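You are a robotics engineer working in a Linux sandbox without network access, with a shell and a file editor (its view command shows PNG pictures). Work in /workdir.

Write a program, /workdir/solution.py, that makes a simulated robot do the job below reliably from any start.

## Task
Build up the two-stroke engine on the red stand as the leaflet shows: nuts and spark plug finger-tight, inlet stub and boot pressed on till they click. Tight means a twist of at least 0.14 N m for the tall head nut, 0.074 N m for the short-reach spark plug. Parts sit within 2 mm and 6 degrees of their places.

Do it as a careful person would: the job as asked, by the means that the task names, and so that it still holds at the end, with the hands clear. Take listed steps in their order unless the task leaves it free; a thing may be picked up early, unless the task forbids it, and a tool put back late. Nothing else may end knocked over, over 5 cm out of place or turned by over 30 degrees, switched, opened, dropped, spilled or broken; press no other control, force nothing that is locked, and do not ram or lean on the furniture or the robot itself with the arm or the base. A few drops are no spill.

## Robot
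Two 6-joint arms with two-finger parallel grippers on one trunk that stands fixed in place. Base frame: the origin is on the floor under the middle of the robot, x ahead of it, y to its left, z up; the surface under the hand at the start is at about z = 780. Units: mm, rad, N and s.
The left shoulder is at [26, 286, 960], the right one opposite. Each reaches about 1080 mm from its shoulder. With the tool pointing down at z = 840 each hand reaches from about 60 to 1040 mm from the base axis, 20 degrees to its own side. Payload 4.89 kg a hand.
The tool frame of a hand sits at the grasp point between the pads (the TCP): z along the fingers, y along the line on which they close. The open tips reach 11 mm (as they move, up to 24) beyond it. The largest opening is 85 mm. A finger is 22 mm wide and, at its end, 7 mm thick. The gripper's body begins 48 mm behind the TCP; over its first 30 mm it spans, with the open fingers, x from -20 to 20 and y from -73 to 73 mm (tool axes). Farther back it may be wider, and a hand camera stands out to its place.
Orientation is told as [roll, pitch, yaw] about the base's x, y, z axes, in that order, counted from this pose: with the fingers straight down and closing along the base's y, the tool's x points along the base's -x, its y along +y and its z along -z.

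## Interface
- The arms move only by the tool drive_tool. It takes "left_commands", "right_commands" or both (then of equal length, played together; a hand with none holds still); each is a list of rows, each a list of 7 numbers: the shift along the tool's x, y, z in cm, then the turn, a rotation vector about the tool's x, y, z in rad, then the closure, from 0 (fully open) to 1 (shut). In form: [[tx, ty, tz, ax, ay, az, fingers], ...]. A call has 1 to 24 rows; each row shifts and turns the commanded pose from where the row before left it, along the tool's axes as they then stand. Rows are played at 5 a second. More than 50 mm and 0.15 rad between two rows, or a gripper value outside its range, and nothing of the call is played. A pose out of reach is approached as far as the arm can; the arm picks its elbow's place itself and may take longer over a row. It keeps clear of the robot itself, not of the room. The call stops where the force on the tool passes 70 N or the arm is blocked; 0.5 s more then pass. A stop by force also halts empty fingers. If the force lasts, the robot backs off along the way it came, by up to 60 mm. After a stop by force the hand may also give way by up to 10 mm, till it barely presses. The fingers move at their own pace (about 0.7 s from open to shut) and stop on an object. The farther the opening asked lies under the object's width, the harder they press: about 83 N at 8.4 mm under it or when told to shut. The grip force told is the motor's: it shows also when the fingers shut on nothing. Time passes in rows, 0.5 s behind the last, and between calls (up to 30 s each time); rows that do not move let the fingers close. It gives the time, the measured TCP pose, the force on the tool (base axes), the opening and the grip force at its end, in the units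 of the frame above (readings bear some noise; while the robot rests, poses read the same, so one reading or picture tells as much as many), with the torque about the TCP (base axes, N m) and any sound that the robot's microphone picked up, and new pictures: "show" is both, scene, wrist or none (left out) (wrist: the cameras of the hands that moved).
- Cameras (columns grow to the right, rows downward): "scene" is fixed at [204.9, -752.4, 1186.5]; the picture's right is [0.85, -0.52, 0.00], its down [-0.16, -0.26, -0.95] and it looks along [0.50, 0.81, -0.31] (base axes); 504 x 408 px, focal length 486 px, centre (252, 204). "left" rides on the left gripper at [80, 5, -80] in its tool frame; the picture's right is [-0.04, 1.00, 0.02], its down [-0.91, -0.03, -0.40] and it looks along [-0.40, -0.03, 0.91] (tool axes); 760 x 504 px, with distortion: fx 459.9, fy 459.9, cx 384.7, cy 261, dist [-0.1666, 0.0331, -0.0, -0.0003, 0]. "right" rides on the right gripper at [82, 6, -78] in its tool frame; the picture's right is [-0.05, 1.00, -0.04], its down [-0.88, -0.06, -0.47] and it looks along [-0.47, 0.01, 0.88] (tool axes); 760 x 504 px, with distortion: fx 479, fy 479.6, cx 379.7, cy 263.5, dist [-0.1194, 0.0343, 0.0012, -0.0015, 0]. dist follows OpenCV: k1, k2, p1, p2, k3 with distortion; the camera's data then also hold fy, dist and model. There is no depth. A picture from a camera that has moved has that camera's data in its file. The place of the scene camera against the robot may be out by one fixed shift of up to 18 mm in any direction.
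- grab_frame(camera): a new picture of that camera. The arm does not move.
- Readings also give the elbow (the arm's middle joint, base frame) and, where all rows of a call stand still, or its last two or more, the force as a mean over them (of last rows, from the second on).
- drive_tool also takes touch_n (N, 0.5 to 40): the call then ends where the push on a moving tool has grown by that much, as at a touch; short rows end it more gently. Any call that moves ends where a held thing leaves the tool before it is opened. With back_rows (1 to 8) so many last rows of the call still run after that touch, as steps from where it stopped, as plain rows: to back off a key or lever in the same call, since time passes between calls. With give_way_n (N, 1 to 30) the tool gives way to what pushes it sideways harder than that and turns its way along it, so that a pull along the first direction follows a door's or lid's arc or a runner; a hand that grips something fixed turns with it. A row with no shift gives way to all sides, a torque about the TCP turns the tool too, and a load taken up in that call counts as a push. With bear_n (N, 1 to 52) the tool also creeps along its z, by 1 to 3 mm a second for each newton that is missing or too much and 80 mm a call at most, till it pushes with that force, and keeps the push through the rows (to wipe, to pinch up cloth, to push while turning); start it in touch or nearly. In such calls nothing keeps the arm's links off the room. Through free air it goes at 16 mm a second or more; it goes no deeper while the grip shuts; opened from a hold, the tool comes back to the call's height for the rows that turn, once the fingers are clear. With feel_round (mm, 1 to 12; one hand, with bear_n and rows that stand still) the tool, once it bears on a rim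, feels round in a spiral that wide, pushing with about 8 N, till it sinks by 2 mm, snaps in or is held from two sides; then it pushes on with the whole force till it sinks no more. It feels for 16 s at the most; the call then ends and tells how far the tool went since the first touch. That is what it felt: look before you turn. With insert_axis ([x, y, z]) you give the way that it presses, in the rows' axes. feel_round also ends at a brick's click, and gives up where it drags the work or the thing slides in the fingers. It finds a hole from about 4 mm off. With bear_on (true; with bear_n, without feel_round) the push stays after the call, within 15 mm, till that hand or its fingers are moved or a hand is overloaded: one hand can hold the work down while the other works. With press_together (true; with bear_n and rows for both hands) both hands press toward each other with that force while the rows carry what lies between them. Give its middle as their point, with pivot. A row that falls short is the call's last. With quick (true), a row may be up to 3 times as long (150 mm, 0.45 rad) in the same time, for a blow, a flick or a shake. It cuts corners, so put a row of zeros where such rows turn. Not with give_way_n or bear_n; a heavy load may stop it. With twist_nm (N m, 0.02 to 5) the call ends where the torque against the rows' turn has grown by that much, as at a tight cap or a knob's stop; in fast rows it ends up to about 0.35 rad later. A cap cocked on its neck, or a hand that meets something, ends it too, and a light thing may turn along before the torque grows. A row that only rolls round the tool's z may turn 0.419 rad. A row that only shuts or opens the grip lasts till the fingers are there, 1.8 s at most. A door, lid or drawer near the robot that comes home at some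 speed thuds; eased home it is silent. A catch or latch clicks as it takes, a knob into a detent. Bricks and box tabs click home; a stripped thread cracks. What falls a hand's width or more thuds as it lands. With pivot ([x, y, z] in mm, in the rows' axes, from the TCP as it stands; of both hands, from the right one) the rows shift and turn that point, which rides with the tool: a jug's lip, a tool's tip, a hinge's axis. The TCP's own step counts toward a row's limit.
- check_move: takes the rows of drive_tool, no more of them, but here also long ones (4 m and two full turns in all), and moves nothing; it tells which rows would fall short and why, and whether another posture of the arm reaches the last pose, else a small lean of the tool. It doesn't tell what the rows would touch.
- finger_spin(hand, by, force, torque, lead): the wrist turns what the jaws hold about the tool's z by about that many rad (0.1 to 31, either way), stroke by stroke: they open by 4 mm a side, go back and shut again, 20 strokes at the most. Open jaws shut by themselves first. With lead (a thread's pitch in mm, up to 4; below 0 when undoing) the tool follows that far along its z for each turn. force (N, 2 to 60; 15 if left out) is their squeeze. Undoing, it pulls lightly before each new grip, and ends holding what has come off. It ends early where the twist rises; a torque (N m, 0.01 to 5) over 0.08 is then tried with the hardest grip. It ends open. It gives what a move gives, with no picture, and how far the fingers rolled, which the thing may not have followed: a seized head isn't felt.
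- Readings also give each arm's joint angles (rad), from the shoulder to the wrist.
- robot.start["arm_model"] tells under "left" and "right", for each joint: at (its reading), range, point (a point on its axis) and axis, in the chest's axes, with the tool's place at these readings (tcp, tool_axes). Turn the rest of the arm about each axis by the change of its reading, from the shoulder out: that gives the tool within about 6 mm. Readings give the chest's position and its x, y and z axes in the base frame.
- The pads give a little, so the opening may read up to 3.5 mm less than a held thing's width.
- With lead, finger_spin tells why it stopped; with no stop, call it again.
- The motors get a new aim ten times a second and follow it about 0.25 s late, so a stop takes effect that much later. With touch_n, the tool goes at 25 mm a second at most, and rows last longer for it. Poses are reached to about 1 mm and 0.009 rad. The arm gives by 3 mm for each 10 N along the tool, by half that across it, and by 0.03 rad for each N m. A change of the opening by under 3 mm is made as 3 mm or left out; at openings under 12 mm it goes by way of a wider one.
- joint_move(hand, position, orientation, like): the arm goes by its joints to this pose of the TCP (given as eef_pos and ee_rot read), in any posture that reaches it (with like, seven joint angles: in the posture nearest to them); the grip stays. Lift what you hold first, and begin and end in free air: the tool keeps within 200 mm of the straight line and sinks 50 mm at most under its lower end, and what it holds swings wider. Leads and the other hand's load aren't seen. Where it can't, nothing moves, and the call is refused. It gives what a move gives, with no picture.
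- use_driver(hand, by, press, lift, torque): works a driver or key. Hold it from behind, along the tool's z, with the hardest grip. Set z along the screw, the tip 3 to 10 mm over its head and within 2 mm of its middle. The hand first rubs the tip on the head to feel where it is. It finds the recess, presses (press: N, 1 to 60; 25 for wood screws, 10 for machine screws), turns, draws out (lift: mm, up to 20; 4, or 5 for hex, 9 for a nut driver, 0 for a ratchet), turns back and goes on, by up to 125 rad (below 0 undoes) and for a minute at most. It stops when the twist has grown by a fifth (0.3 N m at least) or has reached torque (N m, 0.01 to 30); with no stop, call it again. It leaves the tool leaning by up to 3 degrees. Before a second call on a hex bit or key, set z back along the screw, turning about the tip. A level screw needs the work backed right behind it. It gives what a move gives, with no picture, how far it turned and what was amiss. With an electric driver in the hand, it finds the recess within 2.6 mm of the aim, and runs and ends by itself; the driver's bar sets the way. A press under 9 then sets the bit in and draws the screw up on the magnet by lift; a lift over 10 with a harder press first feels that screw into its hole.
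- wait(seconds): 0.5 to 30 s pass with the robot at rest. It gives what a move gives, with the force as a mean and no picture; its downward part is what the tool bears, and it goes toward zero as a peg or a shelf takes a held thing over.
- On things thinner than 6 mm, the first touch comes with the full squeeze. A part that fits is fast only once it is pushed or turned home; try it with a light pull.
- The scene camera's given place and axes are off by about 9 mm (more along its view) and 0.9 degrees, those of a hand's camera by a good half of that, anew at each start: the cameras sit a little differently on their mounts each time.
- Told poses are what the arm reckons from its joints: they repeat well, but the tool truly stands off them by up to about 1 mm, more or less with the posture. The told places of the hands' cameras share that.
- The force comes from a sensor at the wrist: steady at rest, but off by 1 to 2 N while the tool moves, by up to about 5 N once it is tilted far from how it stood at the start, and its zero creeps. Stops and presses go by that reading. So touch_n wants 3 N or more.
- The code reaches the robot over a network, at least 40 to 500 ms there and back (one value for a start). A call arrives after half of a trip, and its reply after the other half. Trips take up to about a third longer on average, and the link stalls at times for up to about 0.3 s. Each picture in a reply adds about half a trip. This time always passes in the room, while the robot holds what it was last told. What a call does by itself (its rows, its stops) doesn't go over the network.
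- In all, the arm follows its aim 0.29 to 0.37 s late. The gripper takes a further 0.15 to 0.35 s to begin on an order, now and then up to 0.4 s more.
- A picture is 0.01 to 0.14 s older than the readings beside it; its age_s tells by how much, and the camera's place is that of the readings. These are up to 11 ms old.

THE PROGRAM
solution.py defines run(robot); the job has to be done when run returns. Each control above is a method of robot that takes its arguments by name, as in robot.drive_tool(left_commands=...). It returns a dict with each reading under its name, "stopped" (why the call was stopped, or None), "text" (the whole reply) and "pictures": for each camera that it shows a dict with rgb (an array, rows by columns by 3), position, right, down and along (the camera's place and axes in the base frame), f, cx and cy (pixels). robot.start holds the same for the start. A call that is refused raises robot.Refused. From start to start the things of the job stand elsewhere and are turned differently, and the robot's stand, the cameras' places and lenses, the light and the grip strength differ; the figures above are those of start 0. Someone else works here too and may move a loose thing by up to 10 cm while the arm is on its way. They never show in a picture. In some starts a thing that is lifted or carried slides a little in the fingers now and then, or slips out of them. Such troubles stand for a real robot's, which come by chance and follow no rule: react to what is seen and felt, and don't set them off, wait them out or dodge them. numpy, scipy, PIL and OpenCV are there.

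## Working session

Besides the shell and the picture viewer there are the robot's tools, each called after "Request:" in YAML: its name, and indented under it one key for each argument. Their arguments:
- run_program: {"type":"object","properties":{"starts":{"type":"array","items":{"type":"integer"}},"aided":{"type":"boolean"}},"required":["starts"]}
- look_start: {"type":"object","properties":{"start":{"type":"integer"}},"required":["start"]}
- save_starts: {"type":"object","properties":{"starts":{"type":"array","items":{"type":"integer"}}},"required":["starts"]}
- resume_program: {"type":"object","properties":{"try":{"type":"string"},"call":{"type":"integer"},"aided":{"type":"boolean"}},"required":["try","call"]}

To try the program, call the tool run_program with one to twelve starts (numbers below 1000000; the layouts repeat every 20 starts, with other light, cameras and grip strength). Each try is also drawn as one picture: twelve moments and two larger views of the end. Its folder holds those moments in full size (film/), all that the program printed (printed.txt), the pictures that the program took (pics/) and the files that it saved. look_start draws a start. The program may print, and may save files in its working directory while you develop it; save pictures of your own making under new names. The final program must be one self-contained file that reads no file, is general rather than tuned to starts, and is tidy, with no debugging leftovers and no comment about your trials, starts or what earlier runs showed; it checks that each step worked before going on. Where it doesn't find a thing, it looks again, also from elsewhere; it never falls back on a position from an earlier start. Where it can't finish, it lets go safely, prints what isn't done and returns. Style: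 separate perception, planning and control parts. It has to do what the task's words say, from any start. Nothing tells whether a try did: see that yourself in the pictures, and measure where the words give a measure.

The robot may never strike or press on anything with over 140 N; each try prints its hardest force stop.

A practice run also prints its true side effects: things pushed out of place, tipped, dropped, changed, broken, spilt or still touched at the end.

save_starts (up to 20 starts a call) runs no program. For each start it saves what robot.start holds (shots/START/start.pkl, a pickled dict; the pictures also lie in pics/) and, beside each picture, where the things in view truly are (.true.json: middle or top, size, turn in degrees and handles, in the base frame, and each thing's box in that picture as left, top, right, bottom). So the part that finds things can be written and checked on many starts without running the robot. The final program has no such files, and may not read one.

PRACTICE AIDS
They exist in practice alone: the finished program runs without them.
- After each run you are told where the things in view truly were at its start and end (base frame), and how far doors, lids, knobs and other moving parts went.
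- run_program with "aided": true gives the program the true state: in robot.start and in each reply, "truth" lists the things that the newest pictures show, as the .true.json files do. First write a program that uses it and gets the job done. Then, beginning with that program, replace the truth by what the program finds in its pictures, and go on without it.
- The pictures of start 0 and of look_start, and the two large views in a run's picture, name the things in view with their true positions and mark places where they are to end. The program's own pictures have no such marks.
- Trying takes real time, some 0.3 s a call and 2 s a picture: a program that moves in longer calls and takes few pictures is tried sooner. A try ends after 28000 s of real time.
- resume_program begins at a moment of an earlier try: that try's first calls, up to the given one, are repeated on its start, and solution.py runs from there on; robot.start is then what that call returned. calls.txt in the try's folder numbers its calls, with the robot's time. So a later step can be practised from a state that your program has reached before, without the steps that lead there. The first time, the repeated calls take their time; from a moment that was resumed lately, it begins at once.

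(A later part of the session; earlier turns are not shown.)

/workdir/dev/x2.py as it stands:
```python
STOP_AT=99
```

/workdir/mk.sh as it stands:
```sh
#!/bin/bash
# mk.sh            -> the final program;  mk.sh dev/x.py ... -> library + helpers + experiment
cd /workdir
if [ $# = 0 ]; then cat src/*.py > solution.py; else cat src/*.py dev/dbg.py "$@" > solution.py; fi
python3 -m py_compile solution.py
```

```bash
cd /workdir; cat src/j_job.py; cat dev/dbg.py
```

```text
# =====================================================================================
# The job
# =====================================================================================

def bring_part(fitter, step, failed):
    """Takes one part of the step's kind to its seat, if need be by way of a free spot."""
    bench = fitter.bench
    for _ in range(10):
        astray, fitter.astray = fitter.astray, None
        if astray:
            fitter.seek(astray.kind, [(astray.middle, 200)])
        if not any(thing.kind is step.kind for thing in bench.loose):
            if not fitter.seek(step.kind, fitter.haunts(step.kind)):
                raise Unfinished(f"the {step.kind.name} is not found")
        planner = Planner(bench, step, fitter.arm.linkage, failed)
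        transfer = planner.choose()
        if not transfer.thing:
            raise Unfinished(f"the fingers cannot get at the {step.kind.name}")
        failed.append(transfer.grasp.grip)
        try:
            fitter.take(transfer.thing, transfer.grasp)
        except Moved as news:
            print(f"  {news}")
        failed.pop()
        if fitter.load and transfer.to_seat:
            return fitter.put_on(step, planner.placing(fitter.load.grasp) or transfer.placing)
        if fitter.load:
            fitter.put_down(transfer.placing.part)
    raise Setback(f"the {step.kind.name} could not be taken")


def carry_out(fitter, step):
    """Does one step of the leaflet, and sees that the part sits as it should."""
    bench = fitter.bench
    fitter.use("right" if step.kind in SMALL_PARTS else "left")
    fitter.arm.clicked = False
    offset, failed = None, []       # the part's pose relative to its seat, once it is seen there
    for _ in range(6):
        redone = placed = offset is not None
        fastened = False
        try:
            if not placed:
                bring_part(fitter, step, failed)
                placed = True
            if step.pitch:
                fitter.screw_home(step, offset.p[2] if redone else step.rests)
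            elif step.clicks or redone:
                fitter.press_on(step, offset.p[2] if redone else step.meets)
            fastened = True
        except Setback as setback:
            print(f"  {setback}")
            fitter.free_hand()
        offset = fitter.inspect(step, placed)
        if offset is None:
            fitter.astray = Thing(step.kind, bench.seat(step)) if placed else fitter.astray
            continue
        fitter.astray = None
        if offset.p[2] < (step.slack if redone else 1.7) and (fastened or not (step.clicks or step.pitch)):
            bench.fitted[step] = bench.engine.inverse() @ bench.seat(step) @ offset
            return
    raise Unfinished(f"the {step.kind.name} does not get onto its seat")


def run(robot):
    fitter = Fitter(robot)
    try:
        fitter.survey()
        for step in STEPS:
            carry_out(fitter, step)
            print(f"{step.kind.name}: on")
    except (Unfinished, Setback, robot.Refused) as reason:
        left = [step.kind.name for step in STEPS if not fitter.bench or step not in fitter.bench.fitted]
        print(f"Stopped: {reason}. Not done: {', '.join(left)}.")
        fitter.free_hand()
    with suppress(Setback):
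        fitter.park()


# ---- development helpers
import pickle, time
np.set_printoptions(precision=2,suppress=True,linewidth=200)
LOG=[]; STATE={}
def T3(p): return (p.p,p.R,p.scale)
def ps(p): return '%s y%.1f t%.1f'%(p.p,np.degrees(p.yaw),np.degrees(p.tilt))
def wrapf(owner,name,after,before=None):
    g=globals(); f=g[name] if owner is None else getattr(owner,name)
    def w(*a,**k):
        b=before(*a,**k) if before else None
        r=f(*a,**k); after(r,b,*a,**k); return r
    if owner is None: g[name]=w
    else: setattr(owner,name,w)
def mark(views,tag,kind,pose,score=0):
    for v in views: v.log['fits'].append((tag,kind,T3(pose),score))
def _pic(v,b,a):
    v.log=dict(side=a.side,tool=(a.pose.p,a.pose.R),width=a.width,fits=[],tag='',t=a.reply['time_s'],step=STATE.get('step',-1),truth=STATE.get('truth')); LOG.append(v.log)
wrapf(Arm,'picture',_pic)
def _drive(r,b,a,rows,**k):
    if k or r:
        h=re.search(r'heard:.*',a.reply['text'])
        print('      %.0f %s d%s F%s Tz%.2f w%.1f/%.0f %s %s'%(a.reply['time_s'],','.join('%s%g'%(n[:2],x) for n,x in k.items() if n!='insert_axis'),(a.pose.p-b).round(1),a.reading('force'),a.reading('wrist_torque')[2],a.width,a.squeeze,'STOP' if r and ('changed by' in r or 'grew by' in r) else (r or '').split('): ')[-1][:70],h.group(0) if h else ''))
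    elif 'heard:' in a.reply['text']: print('      %.0f'%a.reply['time_s'],re.search(r'heard:.*',a.reply['text']).group(0))
wrapf(Arm,'drive',_drive,lambda a,*x,**k:a.pose.p)
wrapf(Arm,'tighten',lambda r,b,a,*x:print('    tighten',r,a.reply.get('fingers rolled'),a.reply['stopped'] if not r else ''))
wrapf(Arm,'grip_lightly',lambda r,b,a,w:print('    light w %.1f asked %.1f reads %.1f f %.1f'%(w,a.asked_width,a.width,a.squeeze)))
wrapf(None,'calibrate',lambda r,b,V:print('  cal',len(V),len(r[0]),'%.2f'%r[1],V[0].mount.error.p,turn_vector(V[0].mount.error.R)*1000))
wrapf(None,'measure_engine',lambda r,b,g,V,x:print('  engine %.2f'%r.score,ps(r.pose),'s %.4f'%r.pose.scale))
def _search(r,b,s,w,c,re_,V,*x):
    print('  search',' '.join('%s%.0f'%(t.kind.name[:2],t.score*100) for t in r))
    for t in r: mark(V,'search',t.kind.name,t.pose,t.score)
wrapf(Bench,'search',_search)
def _again(r,b,t,v,c): print('    again #%d %.2f'%(len(LOG)-1,r.score),r.middle-t.middle,'%.0f deg'%np.degrees(norm(turn_vector(r.pose.R@t.pose.R.T)))); mark([v],'again',t.kind.name,r.pose,r.score)
wrapf(None,'look_again',_again)
def _fing(r,b,k,h,tool,u,v,*x):
    a=STATE['f'].arm; print('    hand #%d %.2f'%(len(LOG)-1,r.score),r.middle-h(k.middle),np.degrees(turn_vector(r.pose.R@h.R.T)).round(1),'w%.1f/%.0f'%(a.width,a.squeeze)); mark([v],'hand',k.name,tool@r.pose,r.score)
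wrapf(None,'in_fingers',_fing)
def _foll(r,b,s,V,about,*x,**k): print('    follow %.2f'%r,s.engine(b.inverse()(about))-about,'%.2f'%np.degrees(s.engine.yaw-b.yaw)); mark(V,'follow','engine',s.engine)
wrapf(Bench,'follow_engine',_foll,lambda s,*a,**k:s.engine)
def _seat(r,b,s,st,V): print('    seat #%d %.2f'%(len(LOG)-1,r.score),ps(s.seat(st).inverse()@r.pose)); mark(V,'seat',st.kind.name,r.pose,r.score)
wrapf(Bench,'on_seat',_seat)
def _choose(t,b,p):
    if t.thing: g=t.grasp.grip; print('    plan %s %s %.1f/%.1f a%.2f h%g p%g s%g%s open %.1f fall %.1f'%('seat' if t.to_seat else 'DETOUR '+t.thing.kind.name,t.thing.middle.round(),t.cost,t.grasp.cost,g.angle,g.height,g.past,g.aside,' E'*g.endwise,t.grasp.opening-t.grasp.width,t.placing.fall))
wrapf(Planner,'choose',_choose)
wrapf(Fitter,'lower',lambda r,b,f,st,home,m,fall,*x:print('    lower aim',b,'left %.1f meets %.1f fall %.1f'%(r,m,fall)),lambda f,st,home,*x:(f.arm.pose.p-home.p)[:2])
wrapf(None,'exhaust_side',lambda r,b,t,V:print('  exhaust',len(V),'%.0f lead %.0f'%(np.degrees(r[0].yaw),r[1]),[x['yaw'] for x in STATE.get('truth') or [] if x['name'][:4]=='finn']))
def dump(f):
    b=f.bench
    return dict(engine=T3(b.engine),fitted=[(STEPS.index(s),T3(p)) for s,p in b.fitted.items()],boards=[(t.kind.name,T3(t.pose)) for t in b.boards.values()],loose=[(t.kind.name,T3(t.pose)) for t in b.loose],side=f.arm.side,mounts={k:T3(a.mount.error) for k,a in f.arms.items()},call=STATE['calls'],model=STATE['model'])
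def save():
    f=STATE['f']; pickle.dump(dict(log=LOG,states=STATE['states'],mounts={k:T3(a.mount.error) for k,a in f.arms.items()}),open('log.pkl','wb'))
def _carry(f,st):
    STATE['step']=k=STEPS.index(st); STATE['states'][k]=dump(f); save()
    print('STEP',k,st.kind.name,'t %.0f call %d real %.0f'%(f.arm.reply['time_s'],STATE['calls'],time.time()-STATE['t0']))
    if k>=globals().get('STOP_AT',99): raise Unfinished('dev stop')
wrapf(None,'carry_out',lambda *a:0,_carry)
wrapf(Fitter,'__init__',lambda r,b,f,robot:STATE.update(f=f))
class Spy:
    def __init__(s,r): s._r=r; s.start=r.start; s.Refused=r.Refused
    def __getattr__(s,n):
        def f(**k):
            STATE['calls']+=1; r=getattr(s._r,n)(**k)
            if n=='grab_frame': STATE['truth']=r.get('truth')
            return r
        return f
_run=run
def run(robot):
    STATE.update(calls=0,states={},t0=time.time())
    R=globals().get('RESUME')
    if R:
        K={k.name:k for k in list(globals().values()) if isinstance(k,Kind)}; P=lambda t:Pose(np.array(t[0]),np.array(t[1]),t[2])
        robot.start['arm_model']=R['model']; robot.start['pictures']={s:robot.grab_frame(camera=s)['pictures'][s] for s in ('left','right')}; STATE['calls']=R['call']+2
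        def survey(f):
            f.bench=b=Bench(P(R['engine'])); b.fitted={STEPS[i]:P(p) for i,p in R['fitted']}; b.boards={K[n]:Thing(K[n],P(p)) for n,p in R['boards']}; b.loose=[Thing(K[n],P(p),.6) for n,p in R['loose']]; f.arm=f.arms[R['side']]
            for k,a in f.arms.items(): a.mount.error=P(R['mounts'][k])
        Scout.survey=survey
        co=carry_out; globals()['carry_out']=lambda f,st:st in f.bench.fitted or co(f,st)
    STATE['model']=robot.start['arm_model']
    try: _run(Spy(robot))
    finally: save(); print(' '*1500+'\nEND real %.0f step %s'%(time.time()-STATE['t0'],STATE.get('step')))
```

```bash
cd /workdir; cat src/i_hands.py
```

```text
# =====================================================================================
# Control: handling the parts
# =====================================================================================

STROKE = 5.2                    # turn of the wrist in one stroke
SPIN_GRIPS = {NUT: (13.0, 9.0), PLUG: (12.4, 41.0)}   # width, and height of the fingertips over the part's foot


class Moved(Setback):
    """The thing no longer lies as it did."""


@dataclass
class Load:
    """A thing in the fingers."""
    thing: Thing                # as it lay before
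    grasp: Grasp
    upright: np.ndarray         # the room's axes in the tool's frame, as it was gripped
    squeeze: float

    @property
    def points(self):
        return self.grasp.held(self.thing.kind.shape.skin)


class Fitter(Scout):
    def __init__(self, robot):
        super().__init__(robot)
        self.load = None
        self.astray = None      # a thing that has got away, as it was last known

    def holds_load(self):
        return bool(self.load) and self.arm.squeeze > min(3.0, 0.4 * self.load.squeeze) and not self.arm.emptied

    def sight(self, thing, grasp):
        """Takes a last look at the thing from just above it. Returns where to grip it, and how deep that lies."""
        arm, bench, kind = self.arm, self.bench, thing.kind
        planned = grasp.tool_at(thing.pose)
        depth = bench.relief(thing.middle, 1.0).rise(arm_points(arm.linkage, planned, grasp.width), 6)
        arm.asked_width = grasp.opening
        self.go(planned.shifted(UP * (depth + 14)))
        seen = look_again(thing, arm.picture(), bench.bodies([]))
        if seen.sureness < 0.7:
            bench.loose.remove(thing)
            bench.doubted.append(thing)
            self.astray = thing
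            raise Moved(f"the {kind.name} is gone from its place")
        tool, thing.pose = following(planned, thing, seen), seen.pose
        if norm(tool.p - planned.p) > 4 or norm(turn_vector(tool.R.T @ planned.R)) > 0.3:
            raise Moved(f"the {kind.name} has moved")
        return tool, depth

    def take(self, thing, grasp):
        arm, kind = self.arm, thing.kind
        tool, depth = self.sight(thing, grasp)
        arm.settle(tool.shifted(UP * (depth + 3)))
        bottom = tool.shifted(-UP * 2) if kind.height < 2 and grasp.grip.past <= 0 else tool
        for _ in range(2):
            if arm.pose.p[2] > bottom.p[2] + 0.5:
                arm.move(bottom, 4.0, touch_n=4)
        if arm.pose.p[2] > tool.p[2] + 2:
            raise Setback(f"the fingers don't get down to the {kind.name}")
        if kind in SQUEEZE:
            arm.grip(grasp.width - SQUEEZE[kind])
        else:
            arm.grip_lightly(grasp.width)
        self.bench.loose.remove(thing)
        if arm.squeeze < 1 or abs(arm.width - grasp.width) > (7 if kind in (STUB, BOOT) else 3.2):
            self.astray = thing
            raise Setback(f"the fingers missed the {kind.name}")
        held = arm.pose.inverse() @ thing.pose
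        held.p[1] = grasp.held.p[1]
        self.load, arm.emptied = Load(thing, replace(grasp, held=held), arm.pose.R.T, arm.squeeze), False
        arm.rise(depth + 15, 8.0)
        self.look_in_hand()

    def look_in_hand(self):
        """Sees how the load sits in the fingers now. Returns the picture."""
        arm, load = self.arm, self.load
        if not self.holds_load():
            raise Setback(f"the {load.thing.kind.name} slipped out")
        view = arm.picture()
        seen = in_fingers(load.thing.kind, load.grasp.held, arm.pose, load.upright, view)
        if seen.sureness > 0.7 and load.thing.kind is not BOOT:
            load.grasp.held = seen.pose
        return view

    def let_go(self, rise):
        self.arm.grip(self.load.grasp.width + 7)
        self.load = None
        self.arm.rise(rise)

    def put_down(self, pose):
        """Sets the load down gently, so that it comes to rest in this pose."""
        arm, load = self.arm, self.load
        tool = load.grasp.tool_at(pose)
        self.go(tool.shifted(UP * 32), load.points)
        arm.move(tool.shifted(-UP * 0.5), 4.0, touch_n=4)
        self.bench.loose.append(Thing(load.thing.kind, arm.pose @ load.grasp.held))
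        self.let_go(30)

    def put_on(self, step, placing):
        """Carries the load over its seat, lines it up by sight, lowers it and lets go."""
        arm, bench, load = self.arm, self.bench, self.load
        turned = Pose(UP * step.rests, bench.engine.R.T @ placing.part.R)
        meets = (step.meets - step.rests) * bench.engine.scale
        for attempt in range(3):
            self.go(load.grasp.tool_at(bench.seat(step) @ turned).shifted(UP * (meets + 14)), load.points)
            view = self.look_in_hand()
            covers = [(step.kind.shape, arm.pose @ load.grasp.held)]
            bench.follow_engine([view], bench.seat(step)(UP * step.meets), covers, 1.0 if attempt else 0.3)
            home = load.grasp.tool_at(bench.seat(step) @ turned)
            arm.settle(home.shifted(UP * (meets + 2.5)))
            height = self.lower(step, home, meets, placing.fall)
            if step.kind is WASHER and self.holds_load():
                self.look_in_hand()
                height = (arm.pose @ load.grasp.held).p[2] - bench.seat(step).p[2]
            if not self.holds_load():
                raise Setback(f"the {step.kind.name} slipped out")
            if height < max(min(meets - 1.8, placing.fall + 5), 1.6):
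                return self.let_go(meets - height + 25)
            arm.rise(meets + 8 - height, 8.0)
        raise Setback(f"the {step.kind.name} does not go on")

    def lower(self, step, home, meets, fall):
        """Lowers the load toward the tool's home pose, feeling past what is in the way. Returns the height left."""
        arm = self.arm

        def height():
            return arm.pose.p[2] - home.p[2]

        for _ in range(12):
            entering = height() > meets - 4
            end = max(fall - 1, meets - 6) if entering else fall - 1
            stopped = arm.rise(end - height(), 2.0 if entering else 5.0, touch_n=4.5)
            before = height()
            if before < fall + 1 or before < min(fall + 3, meets - 2.5) or not self.holds_load():
                break
            if stopped:
                arm.press(8)
                if height() > before - 1:
                    arm.press(8, feel_round=3.5)
                if height() > before - 1 and before < meets - 5:
                    arm.press(25)
                if height() > before - 1:
                    break
        if step.kind is BASE_GASKET:
            arm.rise(1.5)
            arm.jiggle(1.3)     # its corners tend to catch on the dowels
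        elif step.pushed and fall < 1 and height() < 5 and self.holds_load():
            arm.press(step.pushed)
        return height()

    def press_on(self, step, height):
        """Presses the part home with the fingertips, from this height over its seat."""
        arm, seat = self.arm, self.bench.seat(step)
        grasp = Planner(self.bench, step, arm.linkage).pressing()
        if not grasp:
            raise Setback(f"there is no room to press on the {step.kind.name}")
        tool = grasp.tool_at(seat)
        above = max(height, step.meets - step.kind.height) * seat.scale + 6
        arm.asked_width = grasp.width
        self.go(tool.shifted(UP * (above + 4)))
        arm.settle(tool.shifted(UP * above))
        arm.move(tool.shifted(-UP * 3), 5.0, touch_n=5)
        for force in (20, 38, 52) if step.clicks else (step.pushed or 8,):
            if not (step.clicks and arm.clicked) and arm.pose.p[2] > tool.p[2] - 6:
                arm.press(force)
        if step.clicks and not arm.clicked and arm.pose.p[2] > tool.p[2] - 6:
            arm.move(tool.shifted(-UP * 19), 2.0)
        self.go(tool.shifted(UP * (above + 10)))
        if step.clicks and not arm.clicked:
            raise Setback(f"the {step.kind.name} did not click")

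    def screw_home(self, step, height):
        """Runs the part down its thread from this height over its seat, and tightens it."""
        arm, seat = self.arm, self.bench.seat(step)
        width, tips, height = np.multiply([*SPIN_GRIPS[step.kind], height], seat.scale)
        place = seat.p + UP * (tips + tip_reach(width))
        wound_back = Pose(place, arm.linkage.neutral(place, -UP)[0] @ turn_z(-STROKE / 2))
        arm.asked_width = width + 8
        self.go(wound_back.shifted(UP * (height + step.kind.height - tips + 12)))
        arm.settle(wound_back.shifted(UP * (height + step.kind.height - tips + 5)))
        if arm.move(wound_back.shifted(UP * height), 4.0, touch_n=6):
            raise Setback(f"the fingers don't get round the {step.kind.name}")
        for _ in range(14):
            arm.settle(wound_back.shifted(UP * height))
            arm.grip(width - 5)
            if arm.squeeze < 3:
                raise Setback(f"the {step.kind.name} is not on its thread")
            snug = arm.roll(STROKE, step.pitch, twist_nm=0.12)
            arm.grip(width + 7)
            turned = arm.linkage.roll(arm.pose) + STROKE / 2
            height = max(0.0, height - step.pitch * turned / (2 * np.pi))
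            arm.roll(STROKE / 2 - turned if snug else -turned)
            if snug and arm.tighten(step.pitch, step.torque):
                return arm.rise(step.kind.height - tips + 15)
            if snug:
                arm.roll(-STROKE / 2 - arm.linkage.roll(arm.pose))
        raise Setback(f"the {step.kind.name} does not get tight")

    def free_hand(self):
        """After a setback: lifts the hand clear, and puts back what it still holds."""
        arm = self.arm
        if self.holds_load():
            with suppress(Setback):
                arm.rise(15, 8.0)
                return self.put_down(self.load.thing.pose)
        if self.load:
            self.astray, self.load = Thing(self.load.thing.kind, arm.pose @ self.load.grasp.held), None
        arm.grip(arm.width + 5)
        arm.rise(25, 10.0)
```

```bash
cd /workdir; cat src/h_looks.py src/g_arm.py
```

```text
# =====================================================================================
# Control: getting about and looking
# =====================================================================================

ROUND_ENGINE = [(-1.3, 0.2), (0, 0.65), (0, -0.4), (1.3, 0.2), (0.6, 0.5), (0, 0.15), (-0.6, 0.5), (-0.9, 0.8), (0.9, 0.8)]
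FROM_ABOVE = [(1.4, -0.1), (0, 0.2), (0, -0.9), (-1.4, -0.1), (-0.7, 0.1), (0.7, 0.1), (0, -0.3), (0, 0.5)]
CLOSE_PAIR = [(-0.7, 0.15), (0.7, 0.15), (0.6, 0.5), (-0.6, 0.5), (0, 0.6)]
ROUND_BARREL = [(0, -0.55), (0, -0.95), (1.6, 0.0), (0, 0.2), (-1.6, 0.0), (-0.8, 0.1), (0.8, 0.1), (2.4, 0.0)]
SMALL_PARTS = {REED: 1, STUB: 1, DOWEL: 2, WASHER: 4, NUT: 4, PLUG: 1, BOOT: 1}
LARGE_PARTS = {BASE_GASKET: 1, BARREL: 1, HEAD_GASKET: 1, HEAD: 1}
TABLE_Z = 780.0                 # roughly; only for aiming the first pictures
RACK_SIDE = (-30, 260, 0)       # likewise: the large parts lie to the left of the engine, the small ones to its right


class Unfinished(Exception):
    """The job cannot go on."""


class Scout:
    """Moves one hand at a time over the bench, and keeps what is known of the bench up to date."""

    def __init__(self, robot):
        self.arms = {side: Arm(robot, side) for side in ("left", "right")}
        self.arm, self.bench = self.arms["left"], None

    def use(self, side):
        """Goes on with this hand, with the other one out of its way."""
        if self.arm.side != side:
            self.park()
            self.arm = self.arms[side]

    def park(self):
        self.go(Pose(self.arm.linkage.base * [1, 1.15, 1] + [270, 0, 290], tool_axes(0)))

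    def go(self, goal, carried=np.zeros((0, 3))):
        """Moves the hand over all that is in the way. `carried` are points on its load, in the tool's frame."""
        arm = self.arm
        for _ in range(2):
            way = route(arm.linkage, self.relief(), arm.pose, goal, arm.asked_width, carried)
            stopped = arm.swing(way, 32 if len(carried) else 45)
            if stopped and (len(carried) or "left the tool" not in stopped):
                raise Setback(stopped)
            if norm(goal.p - arm.pose.p) < 8:
                return
        raise Setback("the hand does not get to its place")

    def relief(self):
        """The heights of all that is known to stand about; before anything is known, a safe level."""
        return self.bench.relief(self.bench.engine.p, 2.0) if self.bench else Relief(TABLE_Z + 240, [], np.zeros(3), 2.0, cells=2)

    def look(self, target, distance, angles, count):
        """Pictures of the target from the first so many of these angles that the hand can get to."""
        arm, relief, views = self.arm, self.relief(), []
        arm.asked_width = OPEN
        for pose in viewpoints(arm.linkage, relief, arm.camera, target, distance, angles):
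            with suppress(Setback):
                self.go(pose)
                views.append(arm.picture())
            if len(views) == count:
                break
        return views

    def look_over(self, centre, reach=220):
        """Pictures from four sides of the bench round a centre."""
        return self.look(at_height(centre, self.bench.engine.p[2]), reach * self.arm.focal / 305, FROM_ABOVE, 4)

    def survey(self):
        """Calibrates both hands' cameras and finds the engine, the boards and the parts."""
        self.survey_right()
        self.survey_left()

    def survey_right(self):
        self.use("right")
        rough, far_view = self.seek_engine()
        engine_views = self.look(rough(UP * 90), 310, ROUND_ENGINE, 5)
        calibrate([far_view] + engine_views)
        self.bench = bench = Bench(find_engine(rough, engine_views).pose)
        tray, tray_views = self.seek_tray()
        tray_views += self.look_over(tray.pose.p)
        calibrate([far_view] + engine_views + tray_views)
        engine = find_engine(bench.engine, engine_views)
        if engine.sureness < 0.9:
            raise Unfinished("the engine is not seen clearly")
        bench.engine = engine.pose
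        guess = Pose(at_height(tray.pose.p, bench.engine.p[2]), tray.pose.R, bench.engine.scale)
        bench.boards[TRAY] = refine(TRAY, guess, tray_views, rise=0.0, tilt=0.0)
        self.note([thing for thing in bench.search(SMALL_PARTS, guess.p, 210, tray_views) if thing.sureness > 1])

    def survey_left(self):
        self.use("left")
        bench = self.bench
        centre = bench.engine.p + RACK_SIDE
        views = self.look(centre, 0.95 * self.arm.focal, [(0, -0.3), (0, 0), (0, 0.3)], 1) + self.look_over(centre)
        calibrate(views + self.look(bench.engine(UP * 90), 310, ROUND_ENGINE, 4))
        self.note([thing for thing in bench.search(LARGE_PARTS, centre, (260, 190), views) if thing.sureness > 1])

    def note(self, things):
        """Adds newly found things to what is known of the bench."""
        self.bench.loose += things
        if RACK not in self.bench.boards and {BASE_GASKET, HEAD_GASKET} <= {thing.kind for thing in self.bench.loose}:
            self.bench.place_rack()
        for thing in things:
            if thing.kind is BARREL:
                self.seek_exhaust(thing)

    def seek_exhaust(self, barrel):
        """Looks at the barrel from more and more sides, till it is plain which way round it stands."""
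        views = []
        for angles in ROUND_BARREL:
            views += self.look(barrel.middle, 270, [angles], 1)
            barrel.pose, lead = exhaust_side(barrel, views)
            if lead > 40:
                return

    def seek_engine(self):
        for x, y in ((600, 0), (450, 0), (750, 0), (600, -200), (600, 200)):
            for view in self.look(np.array([x, y, TABLE_Z]), 540, [(-0.5, 0.1), (0, 0.35)], 1):
                engine = spot_engine(view, TABLE_Z)
                if engine.sureness > 0.95:
                    return engine.pose, view
        raise Unfinished("the engine is not found")

    def seek_tray(self):
        for shift in ((-40, -260, 0), (-160, -260, 0), (80, -260, 0), (-40, -420, 0)):
            centre = self.bench.engine.p + shift
            views = self.look(centre, 0.95 * self.arm.focal, [(0, -0.3), (0, 0), (0, 0.3)], 1)
            tray = views and self.bench.find_tray(centre, views)
            if tray and tray.sureness > 1:
                return tray, views
        raise Unfinished("the tray is not found")

    def haunts(self, kind):
        """Where to look for a thing of this kind, as centres and reaches: its board first, then farther afield."""
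        tray, engine = self.bench.boards[TRAY].pose.p, self.bench.engine.p
        home = tray if kind in SMALL_PARTS else engine + RACK_SIDE
        corners = np.array([(-1, -1, 0), (1, -1, 0), (1, 1, 0), (-1, 1, 0)])
        return ([(home, 220), (engine, 220)] + [(home + 65 * corner, 150) for corner in corners]
                + [(middle + 150 * corner, 220) for middle in (home, engine) for corner in corners])

    def seek(self, kind, haunts):
        """Looks for one more thing of a kind in each of these places in turn. Returns whether it is found."""
        best = Thing(kind, self.bench.engine)
        for tried, (centre, reach) in enumerate(haunts):
            views = self.look_over(centre, reach)
            best = best_of([best, *(views and self.bench.search({kind: 1}, centre, reach, views))])
            if best.sureness > 0.95 - 0.02 * tried:
                self.note([best])
                return True
        return False

    def inspect(self, step, expected):
        """Looks at the step's seat. Returns the part's pose relative to the seat, or None if it isn't there."""
        bench = self.bench
        target = bench.seat(step)(UP * step.kind.height)
        views = self.look(target, 200, CLOSE_PAIR, 2)
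        if not views:
            raise Unfinished(f"the seat of the {step.kind.name} cannot be seen")
        bench.follow_engine(views, target, [(step.kind.shape, bench.seat(step))])
        seen = bench.on_seat(step, views)
        return bench.seat(step).inverse() @ seen.pose if seen.sureness > (0.65 if expected else 1.02) else None


# =====================================================================================
# Control: one arm
# =====================================================================================

class Setback(Exception):
    """Something did not go as planned; it may be tried again."""


class Arm:
    def __init__(self, robot, side):
        self.robot, self.side = robot, side
        self.mount = Mount()
        self.linkage = Linkage(robot.start["arm_model"][side], robot.start["chest position"])
        self.reply = robot.start
        self.asked_width = min(self.width, OPEN)
        self.clicked = False        # whether a click has been heard
        self.emptied = False        # whether a held thing has left the fingers
        view = View(robot.start["pictures"][side], self.mount)
        self.camera, self.focal = self.pose.inverse() @ view.pose, view.focal[0]

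    def reading(self, name):
        return np.array(self.reply[f"{self.side}_{name}"], float)

    @property
    def pose(self):
        R = Rotation.from_euler("xyz", self.reading("ee_rot")).as_matrix() @ FINGERS_DOWN
        return Pose(self.reading("eef_pos"), R)

    @property
    def width(self):
        return float(self.reading("width"))

    @property
    def squeeze(self):
        return float(self.reading("finger_force"))

    @property
    def closure(self):
        return 1 - self.asked_width / OPEN

    def rows(self, start, goal, step=45.0, angle=0.14):
        """Rows that carry the tool along a straight line."""
        spin, shift = turn_vector(start.R.T @ goal.R), goal.p - start.p
        count = int(np.ceil(max(norm(shift) / step, norm(spin) / angle, 1)))
        return [[*((start.R @ turn(spin * k / count)).T @ shift / count / 10), *(spin / count), self.closure]
                for k in range(count)]

    def still(self, count):
        return [[0.0] * 6 + [self.closure]] * count

    def drive(self, rows, **options):
        """Plays the rows. Returns why they were stopped, or None."""
        for first in range(0, len(rows), 24):
            commands = np.array(rows[first:first + 24], float).tolist()
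            self.reply = self.robot.drive_tool(**{f"{self.side}_commands": commands}, **options)
            self.clicked |= bool(re.search(r"heard:.*(snap|click)", self.reply["text"]))
            if self.reply["stopped"]:
                self.emptied |= "left the tool" in self.reply["stopped"]
                break
        return self.reply["stopped"]

    def move(self, goal, step=45.0, **options):
        return self.drive(self.rows(self.pose, goal, step), **options)

    def rise(self, by, step=25.0, **options):
        return self.move(self.pose.shifted(UP * by), step, **options)

    def settle(self, goal):
        """Goes to a pose close by, as exactly as the arm can."""
        for _ in range(4):
            self.move(goal, 15.0)
            miss = goal.p - self.pose.p
            if norm(miss[:2]) < 0.35 and abs(miss[2]) < 1:
                return
        if norm(miss) > 2.5:
            raise Setback("the hand does not get to its place")

    def swing(self, goals, step=45.0):
        """Moves through free air, turning the hand the way that its last joint allows. Returns why it was stopped."""
        rows, at = [], self.pose
        for goal in goals:
            if norm(goal.p - at.p) + 100 * norm(turn_vector(goal.R.T @ at.R)) > 1 or goal is goals[-1]:
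                for pose in self.linkage.between(at, goal, step):
                    rows += self.rows(at, pose, 49.0, 0.148)
                    at = pose
                rows += self.still(1)
        return self.drive(rows)

    def jiggle(self, radius):
        """Circles twice on the level."""
        ring = [self.pose.shifted(turn_z(angle)[:, 0] * radius) for angle in np.arange(16) * np.pi / 4]
        self.drive([self.rows(a, b)[0] for a, b in zip([self.pose] + ring, ring + [self.pose])])

    def press(self, force, **options):
        """Bears straight down with this force."""
        self.drive(self.still(5), bear_n=force, insert_axis=(-UP @ self.pose.R).tolist(), **options)

    def roll(self, angle, lead=0.0, step=0.41, **options):
        """Turns about the tool's own axis, advancing by `lead` for each turn."""
        count = int(np.ceil(abs(angle) / step + 1e-6))
        row = [0, 0, lead * angle / (2 * np.pi) / count / 10, 0, 0, angle / count, self.closure]
        return self.drive([row] * count, **options)

    def grip(self, width):
        self.asked_width = float(np.clip(width, 0, OPEN))
        self.drive(self.still(1))

    def grip_lightly(self, width):
        """Closes on a thing that buckles, a little further each time, till the pads just bear on it."""
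        asked = width + 0.6
        for _ in range(30):
            self.grip(asked)
            if 1.2 < self.squeeze < 3.1:
                return
            asked += 0.25 if self.squeeze >= 3.1 else -0.2
            if asked < width - 3:
                break
            self.grip(asked + 5)
        raise Setback("the fingers get no light hold")

    def tighten(self, pitch, torque):
        """Turns what is between the fingers till it resists with this torque. Returns whether it did."""
        self.reply = self.robot.finger_spin(hand=self.side, by=4.0, force=25, torque=torque, lead=pitch)
        self.asked_width = min(self.width, OPEN)
        return "torque asked" in (self.reply["stopped"] or "")

    def picture(self):
        view = View(self.robot.grab_frame(camera=self.side)["pictures"][self.side], self.mount)
        mask_hand(view, self.pose, self.width)
        return view
```

```bash
cd /workdir; cat src/f_steps.py; cat dev/all.sh; cat dev/t7.py
```

```text
# =====================================================================================
# Planning: the leaflet's steps, and how to take each part to its seat
# =====================================================================================

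@dataclass(eq=False)
class Step:
    """One part to be put on. Heights are those of the part's foot over its seat."""
    kind: Kind
    seat: tuple                 # in the engine's frame
    meets: float                # height at which it meets the stud, spigot or hole that guides it
    rests: float = 0.0          # height at which it stays till it is pressed or turned home
    may_fall: float = 0.0       # how far it may slide down by itself, where the fingers can't follow
    slack: float = 3.0          # height at which it may seem to stand when it has been pressed down again
    pushed: float = 0.0         # force with which it is pushed onto its seat before the fingers let go
    on: Kind = CRANKCASE        # the part that centres it
    pitch: float = 0.0          # of its thread
    torque: float = 0.0         # N m; well over the least that counts as tight
    clicks: bool = False


STEPS = [
    Step(REED, (INLET[0], 0, 55), 25, may_fall=12, pushed=8),
    Step(STUB, (INLET[0], 0, 84), 11, rests=1.3, on=REED, clicks=True),
    *[Step(DOWEL, (x, y, 87), 103, may_fall=90, pushed=18) for x, y in STUDS[:2]],
    Step(BASE_GASKET, (0, 0, 92), 98, may_fall=40, slack=10),
    Step(BARREL, (0, 0, 80.2), 96.8, pushed=15),
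    Step(HEAD_GASKET, (0, 0, 159.2), 30.8, may_fall=12),
    Step(HEAD, (0, 0, 160.4), 29.6),
    *[Step(WASHER, (x, y, 178.4), 11.6, may_fall=9.0) for x, y in STUDS],
    *[Step(NUT, (x, y, 180), 10, rests=5.4, pitch=1.0, torque=0.26) for x, y in STUDS],
    Step(PLUG, (0, 0, 161.3), 10.3, rests=7.4, on=HEAD, pitch=1.25, torque=0.16),
    Step(BOOT, (0, 0, 197.4), 24.9, rests=1.5, on=PLUG, clicks=True),
]


@dataclass(frozen=True)
class Grip:
    """A way to hold a part, told by a spot on its axis (or in its wall) that comes between the pads."""
    width: float
    angle: float                # between the fingers and the axis; the camera is on the low side if above 0
    height: float               # of the spot over the part's foot
    past: float                 # how far the tips go past the spot
    aside: float                # how far the spot lies toward the camera
    cost: float
    sides: int = 24             # from how many sides round the axis it can be taken
    wall: float = 0.0           # the spot's distance from the axis
    endwise: bool = False       # whether the pads press on the part's two ends


def grips(width, angles, heights, pasts, asides=(0,), cost=0.0, wall=0.0, **rest):
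    """Every mix of these choices, with the camera on either side. Later choices cost more."""
    found = []
    for choice in product(*map(enumerate, (angles, heights, pasts, asides))):
        ranks, (angle, height, past, aside) = zip(*choice)
        for sign in (1, -1):
            extra = 0.5 * sum(ranks) + 0.3 * (sign * angle < 0)
            found.append(Grip(width, sign * angle, height, past, sign * aside, cost + extra, wall=sign * wall, **rest))


ACROSS = np.pi / 2
GASKET_GRIPS = (grips(76, [0], [0], [3.2], sides=4) + grips(76, [0.25, 0.45], [0], [4], cost=1.5, sides=4)
                + grips(76, [0], [0], [0], cost=6.0, sides=4))
GRIPS = {
    REED: grips(21.7, [0], [33], [2.5]) + grips(21.7, [0.6, 1.0], [35], [3.5], [7], 1.0)
    + grips(46, [0, 0.6, 0.9, 1.25, 2.0], [27], [4], [0, 7], 1.5, sides=2),
    STUB: grips(30.6, [0], [17, 24], [5], [0, 6]) + grips(30.6, [0.5, 0.85, 1.1], [22], [4], cost=1.0)
    + grips(30.6, [ACROSS, 2.3], [16], [4], cost=2.0) + grips(32, [ACROSS], [16], [0], cost=2.0, endwise=True),
    DOWEL: grips(9.9, [0.5], [10.5, 11.5], [2.5], [4, 7]) + grips(9.9, [0], [9, 12], [3], [0, 7], 1.0)
    + grips(9.9, [1.25, ACROSS], [9], [1.5], cost=1.0) + grips(14, [ACROSS], [7], [1], [0, 7], 2.0, endwise=True),
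    BASE_GASKET: GASKET_GRIPS,
    BARREL: grips(24.4, [0], [59], [4], sides=4, wall=29.8) + grips(24.4, [0.3, 0.45], [66], [4], cost=1.5, sides=4, wall=29.8),
    HEAD_GASKET: GASKET_GRIPS,
    HEAD: grips(22.9, [0], [17], [4], sides=2, wall=30.8) + grips(22.9, [0.3, 0.45], [19], [4], cost=1.5, sides=2, wall=30.8),
    WASHER: grips(15, [0], [0], [2], [0, 4, 7]) + grips(15, [0], [0], [0], cost=3.0),
    NUT: grips(14, [0, 0.5], [14], [5, 2], [0, 7]) + grips(14, [1.25, 1.07], [10, 13, 15.5], [1.5])
    + grips(14, [ACROSS], [10], [1.5], [0, 8, -8, 13, -13], 1.0) + grips(14, [2.07, 2.3], [7], [1], cost=1.5)
    + grips(20, [ACROSS], [10], [1, -2.5], [0, 7], 1.5, endwise=True),
    PLUG: grips(12.4, [0], [46], [6]) + grips(12.4, [1.07, 0.85, 1.25], [42, 47], [4, 1.5])
    + grips(12.4, [ACROSS], [40], [2], [0, 8], 1.5) + grips(23, [ACROSS], [22], [3], [0, 7, -7], 2.0)
    + grips(61, [ACROSS], [30.5], [3], [0, 7], 3.0, endwise=True),
    BOOT: grips(19, [0], [38], [6]) + grips(19, [1.07, 0.85, 1.25], [33, 37], [4, 1.5])
    + grips(20.6, [ACROSS, 2.07, 2.3], [20, 10, 32], [3], cost=1.5) + grips(44, [ACROSS], [22], [2], [0, 7], 2.0, endwise=True),
}
SQUEEZE = {STUB: 6, BOOT: 5, HEAD_GASKET: 3, BARREL: 12, HEAD: 12, REED: 7, DOWEL: 8, WASHER: 7, NUT: 8, PLUG: 8}
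PRESSES = {                     # how the fingertips bear on a part's top to press it down
    REED: grips(12, [0], [40], [0]),
    STUB: grips(20, [0], [32], [0]),
    DOWEL: grips(7.2, [0.5, 0.7], [14], [0], [0, -4]),
    BASE_GASKET: grips(52, [0, 0.3], [1.2], [0], sides=4),
    BARREL: grips(44, [0, 0.3], [79], [0], sides=4),
    HEAD_GASKET: grips(46, [0, 0.3], [1.2], [0], sides=4),
    HEAD: grips(46, [0, 0.3], [23.6], [0], sides=4),
    WASHER: grips(7.5, [0], [1.6], [0]),
    BOOT: grips(0, [0], [44], [0]),
}
CRAMP = {7: 0.0, 4: 0.3, 2.5: 0.8, 1.5: 2.0, 0.5: 5.0, 0: 9.0, -1.5: 20.0}   # cost of having so many mm to spare


@dataclass
class Grasp:
    grip: Grip
    held: Pose                  # the part in the tool's frame
    cost: float
    opening: float = OPEN

    @property
    def width(self):
        return self.grip.width * self.held.scale

    def tool_at(self, part):
        tool = part @ self.held.inverse()
        return Pose(tool.p, tool.R)


@dataclass
class Placing:
    part: Pose
    fall: float                 # how far over that pose the fingers have to let go
    cost: float


@dataclass
class Transfer:
    cost: float = np.inf
    thing: Thing = None
    grasp: Grasp = None
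    placing: Placing = None
    to_seat: bool = True


def cheapest(options, default=None):
    return min(options, key=lambda option: option.cost, default=default)


def by_cost(options):
    return sorted(options, key=lambda option: option.cost)


def grasps(thing, choices):
    """The ways to put these grips on the thing from above with the fingers closing about level, the best first."""
    pose, found = thing.pose, []
    for grip in choices:
        first = heading(pose.R[2]) if grip.sides > 4 else 0.0
        for k in range(grip.sides):
            R = tool_axes(first + 2 * np.pi * k / grip.sides, grip.angle) @ turn_z(ACROSS * grip.endwise)
            _, closing, down = (pose.R @ R)[2]
            if abs(closing) < 0.36 and down < -0.6:
                spot = (UP * grip.height + grip.wall * R[:, 1]) * pose.scale
                tool = Pose(spot - R @ [grip.aside, 0, tip_reach(grip.width * pose.scale) - grip.past], R)
                cost = grip.cost + 12 * abs(closing) + 3 * (1 + down) * grip.endwise
                found.append(Grasp(grip, replace(tool.inverse(), scale=pose.scale), cost))
    return by_cost(found)


def with_room(grasp, thing, linkage, relief, gaps=(8, 4)):
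    """The grasp with the opening that fits where the thing lies, and what that costs; None if there is no room."""
    tool, found = grasp.tool_at(thing.pose), []
    if linkage.reaches(tool):
        shut = arm_points(linkage, tool, grasp.width)
        for gap, extra in zip(gaps, (0.0, 0.8)):
            opening = min(grasp.width + gap, OPEN)
            points = arm_points(linkage, tool, opening)
            for margin, cramp in CRAMP.items():
                if relief.rise(points, margin) < 0.6 and relief.rise(shut, min(margin, 0)) < 0.6:
                    found.append(replace(grasp, opening=opening, cost=grasp.cost + extra + cramp + linkage.strain(tool)))
                    break
    return cheapest(found)


def placings(grasp, poses, may_fall, linkage, relief):
    """Those of the poses to which the part can be taken when it is held so."""
    for pose in poses:
        tool = grasp.tool_at(pose)
        above = tool.shifted(UP * (relief.heights(pose.p[None], 40)[0] + 15 - pose.p[2]))
        if linkage.reaches(tool) and linkage.reaches(above):
            points = arm_points(linkage, tool, min(grasp.width + 7, OPEN))
            least = max(0.0, relief.rise(arm_points(linkage, tool, grasp.width)))
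            strain = linkage.strain(above) + 10 * max(0.0, tool.axis[2] + 0.4)
            for margin in (7, 4, 2.5, 1.5):
                fall = max(least, relief.rise(points, margin))
                if fall <= may_fall + 0.6:
                    yield Placing(pose, fall, CRAMP[margin] + 0.12 * fall + strain)


def following(tool, before, after):
    """The tool's pose for a thing that turns out to lie otherwise. How a round thing is rolled doesn't matter."""
    R = after.pose.R @ before.pose.R.T if before.kind.folds else turn_between(before.pose.axis, after.pose.axis)
    return Pose(after.middle + R @ (tool.p - before.middle), R @ tool.R)


def turned_about(pose, middle, count):
    """The pose, turned in so many even steps about the upright through a point."""
    turns = [turn_z(2 * np.pi * k / count) for k in range(count)]
    return [Pose(middle - R @ middle, R) @ pose for R in turns]


class Planner:
    """Chooses, for one step and one arm, which thing to take, how, and where to."""

    def __init__(self, bench, step, linkage, failed=()):
        self.bench, self.step, self.linkage, self.failed = bench, step, linkage, failed
        seat = bench.seat(step).shifted(UP * step.rests * bench.engine.scale)
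        self.seats = turned_about(seat, seat.p, step.kind.folds or 24)
        self.relief = bench.relief(seat.p, 0.5)
        self._placings = {}

    def grasps(self, thing):
        """The ways to take the thing; grips that have failed in this step count as worse."""
        return by_cost(replace(grasp, cost=grasp.cost + 1.5 * self.failed.count(grasp.grip))
                       for grasp in grasps(thing, GRIPS[thing.kind]))

    def pressing(self):
        """How to put the fingertips on the seated part; None if there is no room for that."""
        part = Thing(self.step.kind, self.bench.seat(self.step).shifted(UP * 2))
        options = (with_room(grasp, part, self.linkage, self.relief, (0,)) for grasp in grasps(part, PRESSES[part.kind]))
        return cheapest(filter(None, options))

    def placing(self, grasp):
        return cheapest(placings(grasp, self.seats, self.step.may_fall * self.bench.engine.scale, self.linkage, self.relief))

    def direct(self, thing, relief):
        """The best way to take the thing straight to its seat."""
        best = Transfer()
        for grasp in self.grasps(thing):
            key = (grasp.grip, tuple(grasp.held.R[0].round(2)) if thing.kind.folds else None)
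            if grasp.cost >= best.cost:
                break
            if key not in self._placings:
                self._placings[key] = self.placing(grasp)
            placing = self._placings[key]
            grasp = placing and grasp.cost + placing.cost < best.cost and with_room(grasp, thing, self.linkage, relief)
            if grasp and grasp.cost + placing.cost < best.cost:
                best = Transfer(grasp.cost + placing.cost, thing, grasp)
        return replace(best, placing=self.placing(best.grasp)) if best.grasp else best

    def detour(self, thing):
        """The best way to move the thing to a free spot, from which it is easier to take."""
        kind, relief = thing.kind, self.bench.relief(thing.middle, 0.5, thing)
        options = by_cost(filter(None, (with_room(grasp, thing, self.linkage, relief) for grasp in self.grasps(thing))))
        tilt = min(np.radians(kind.tilts), key=lambda tilt: abs(tilt - thing.pose.tilt))
        moves = []
        for grasp, (spot, crowding) in product(options[:3], self.bench.free_spots(thing, 3)):
            side = grasp.held.R[2] if grasp.grip.angle else -thing.pose.R[2]
            rest = resting(kind, turn_y(tilt) @ turn_z(-heading(side)), thing.pose.scale).shifted(spot)
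            ways = [cheapest(placings(grasp, [pose], 1.5, self.linkage, relief)) for pose in turned_about(rest, spot, 8)]
            moves += [Transfer(2.0 + grasp.cost + crowding + way.cost, thing, grasp, way, False) for way in ways if way]
        moves = by_cost(moves)[:16]
        if kind is self.step.kind:
            for move in moves:
                move.cost += self.direct(Thing(kind, move.placing.part), relief).cost
        return cheapest([Transfer(), *moves])

    def choose(self):
        things = [thing for thing in self.bench.loose if thing.kind is self.step.kind]
        best = cheapest([self.direct(thing, self.bench.relief(thing.middle, 0.5, thing)) for thing in things], Transfer())
        for thing in things:
            if best.cost > 5 and len(thing.kind.tilts) > 1:
                best = cheapest([best, self.detour(thing)])
        for thing, other in product(things, self.bench.loose):
            if best.cost > 7 and 0 < norm(other.middle - thing.middle) < 70 and len(other.kind.tilts) > 1:
                best = cheapest([best, self.clearing(thing, other)])
        return best

    def clearing(self, thing, other):
        """Moves another thing out of the way of the one that is wanted."""
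        freed = self.direct(thing, self.bench.relief(thing.middle, 0.5, thing, other))
        if freed.cost > 4.5:
            return Transfer()
        detour = self.detour(other)
        return replace(detour, cost=detour.cost + freed.cost)


#!/bin/bash
export OMP_NUM_THREADS=1 OPENBLAS_NUM_THREADS=1; cd /workdir/dev
python3 $1 0 1 2 3 4 5 6 7 8 9 > /tmp/a 2>&1 &  python3 $1 10 11 12 13 14 15 16 17 18 19 > /tmp/b 2>&1; wait; cat /tmp/a /tmp/b
from data import *
MODEL=pickle.load(open('cal/model.pkl','rb'))
N={'reed':REED,'gree':BASE_GASKET,'finn':BARREL,'copp':HEAD_GASKET,'cyli':HEAD,'holl':DOWEL,'head':WASHER,'rubb':STUB,'tall':NUT}
LK={k:Linkage(MODEL[k],np.array([0,0,960.])) for k in MODEL}
for s in map(int,sys.argv[1:]):
    V,T=survey(s); t0=time.time(); E,Y=[Pose(*x) for x in pickle.load(open(f'cal/w{s}.pkl','rb'))]
    b=Bench(E); B=[v for v in V if v.side=='right' and v.tag=='board']
    if os.environ.get('FIND'):
        b.boards[TRAY]=b.find_tray(E.p+[-40,-265,0],B[:1]+B[3:4]); b.boards[TRAY]=refine(TRAY,b.boards[TRAY].pose,B,rise=0,tilt=0)
        b.loose=b.search({REED:1,STUB:1,DOWEL:2,WASHER:4,NUT:4,PLUG:1,BOOT:1},b.boards[TRAY].pose.p,210,B)
        b.loose+=b.search({BASE_GASKET:1,HEAD_GASKET:1,BARREL:1,HEAD:1},E.p+[-30,260,9],(240,170),[v for v in V if v.side=='left' and v.tag=='board'])
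        F=b.loose+[b.boards[TRAY]]
        pickle.dump([(f.kind.name,f.pose.p,f.pose.R,f.pose.scale,f.score) for f in F],open(f'cal/f{s}.pkl','wb'))
        o=[]
        for k in [TRAY,REED,STUB,DOWEL,WASHER,NUT,PLUG,BOOT,BASE_GASKET,HEAD_GASKET,BARREL,HEAD]:
            o.append(k.name[:2].upper())
            for f in F:
                if f.kind is k:
                    d=min([norm(np.array(t['centre'])-f.middle) for t in T if N.get(t['name'][:4]) is k]+[999])
                    o.append('%.0f'%(f.score*100)+('' if d<8 or d==999 else '?'))
        print(s,' '.join(o),'t %.0f'%(time.time()-t0),flush=True); continue
    F=[Thing(KINDS[n],Pose(p,R,k),c) for n,p,R,k,c in pickle.load(open(f'cal/f{s}.pkl','rb'))]
    b.boards[TRAY]=F.pop(); b.loose=F; b.place_rack(); o=[]
    for st in STEPS:
        lk=LK['left' if st.kind.radius>40 else 'right']
        for k in range(4):
            t=Planner(b,st,lk).choose()
            if t.to_seat: break
            t.thing.pose=t.placing.part; g=t.grasp.grip; o.append('(%s %.1f/%.1f a%.1f%s)'%(t.thing.kind.name[:2],t.cost,t.grasp.cost,g.angle,'E'*g.endwise))
        if st.kind in PRESSES and not Planner(b,st,lk).pressing(): o.append("nopress:"+st.kind.name[:6])
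        b.fitted[st]=Pose(np.array(st.seat,float))
        if t.thing: b.loose.remove(t.thing); g=t.grasp
        if t.cost>3 or (st.kind.radius>40 and g.grip.angle): o.append(st.kind.name[:6]+('[%.1f/%.1f f%.0f a%.2f]'%(t.cost,g.cost,t.placing.fall,g.grip.angle) if t.thing else '[NONE]'))
    print(s,' '.join(o),'t %.0f'%(time.time()-t0),flush=True)
```

```bash
cd /workdir; ./mk.sh; time dev/all.sh t7.py 2>&1 | cut -c1-330
```

```text
0 dowel[NONE] t 10
1 head g[2.4/1.7 f5 a0.25] (nu 4.9/2.1 a-2.1) (bo 4.1/1.8 a-1.6) t 16
2 nut[3.5/3.5 f0 a1.07] (nu 4.9/2.2 a1.6E) (nu 4.3/1.7 a2.1) t 17
3 (nu 4.9/2.2 a-1.6E) (nu 4.1/1.3 a1.6) t 14
4 (nu 4.5/1.8 a1.6E) (bo 4.3/2.1 a1.6E) t 17
5 (nu 4.9/2.2 a-1.6E) t 13
6 (nu 4.5/1.8 a1.6E) (nu 4.5/1.9 a1.6E) (bo 4.0/1.9 a1.6) t 19
7 washer[6.0/5.0 f5 a0.00] (nu 4.9/2.1 a1.6E) (nu 5.0/2.3 a1.6E) boot[3.8/3.8 f0 a1.07] t 17
8  t 10
9 dowel[NONE] nut[3.2/3.2 f0 a1.07] t 14
10 (re 6.5/3.0 a1.2) (nu 4.3/1.6 a2.1) (nu 4.7/2.1 a-1.6E) (nu 3.6/1.1 a1.6) t 19
11 (nu 5.0/2.3 a2.1) (nu 6.4/3.6 a1.6) t 17
12 dowel[4.4/0.5 f29 a0.50] (nu 4.8/1.9 a2.1) (nu 4.7/2.0 a1.6) (nu 3.7/1.0 a1.6) (bo 4.2/1.9 a1.6) t 20
13 head g[2.4/1.7 f5 a0.25] (nu 4.9/2.3 a1.6E) (nu 6.0/3.2 a1.6E) t 18
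14 head g[2.4/1.8 f5 a-0.25] (bo 4.1/2.0 a1.6E) t 13
15 (nu 5.4/2.7 a1.6E) boot[3.6/3.6 f0 a1.07] t 12
16 (do 4.6/1.9 a0.0) (nu 5.0/2.3 a1.6E) (nu 16.6/14.0 a1.6) t 20
17 base g[4.5/0.0 f10 a0.00] barrel[2.2/2.1 f0 a0.45] head g[9.2/6.0 f0 a0.00] head[1.9/1.6 f0 a0.30] nut[3.3/3.3 f0 a1.07] t 11
18 (nu 4.7/2.0 a1.6E) (sp 5.1/3.0 a1.6E) t 15
19 nut[3.8/3.8 f0 a1.07] t 11
real	2m38.343s
user	5m1.781s
sys	0m5.062s
```

```bash
cd /workdir; ./mk.sh dev/x2.py; cat dev/odd.sh dev/st.sh
```

```text
#!/bin/bash
# the non-routine lines of runs
for d in /workdir/runs/$1; do echo "== $(basename $d)"; awk '/^STEP/{s=$2} /^  [a-zA-Z]/&&!/^  (engine|cal|search)/||/thud|crack|DETOUR|^Stopped|Error|left the tool|fe[0-9]/{sub(/^ +/,""); print s": "substr($0,1,'${2:-80}')}' $d/printed.txt | uniq -c | head -${3:-30} | sed 's/^ *1 //'; done
#!/bin/bash
# st.sh RUN step [lines]: the log of one step
awk '/^STEP/{on=($2=='$2')} on' /workdir/runs/$1/printed.txt | sed 's/^ *//; s/  */ /g' | cut -c1-${4:-125} | head -${3:-40}
```

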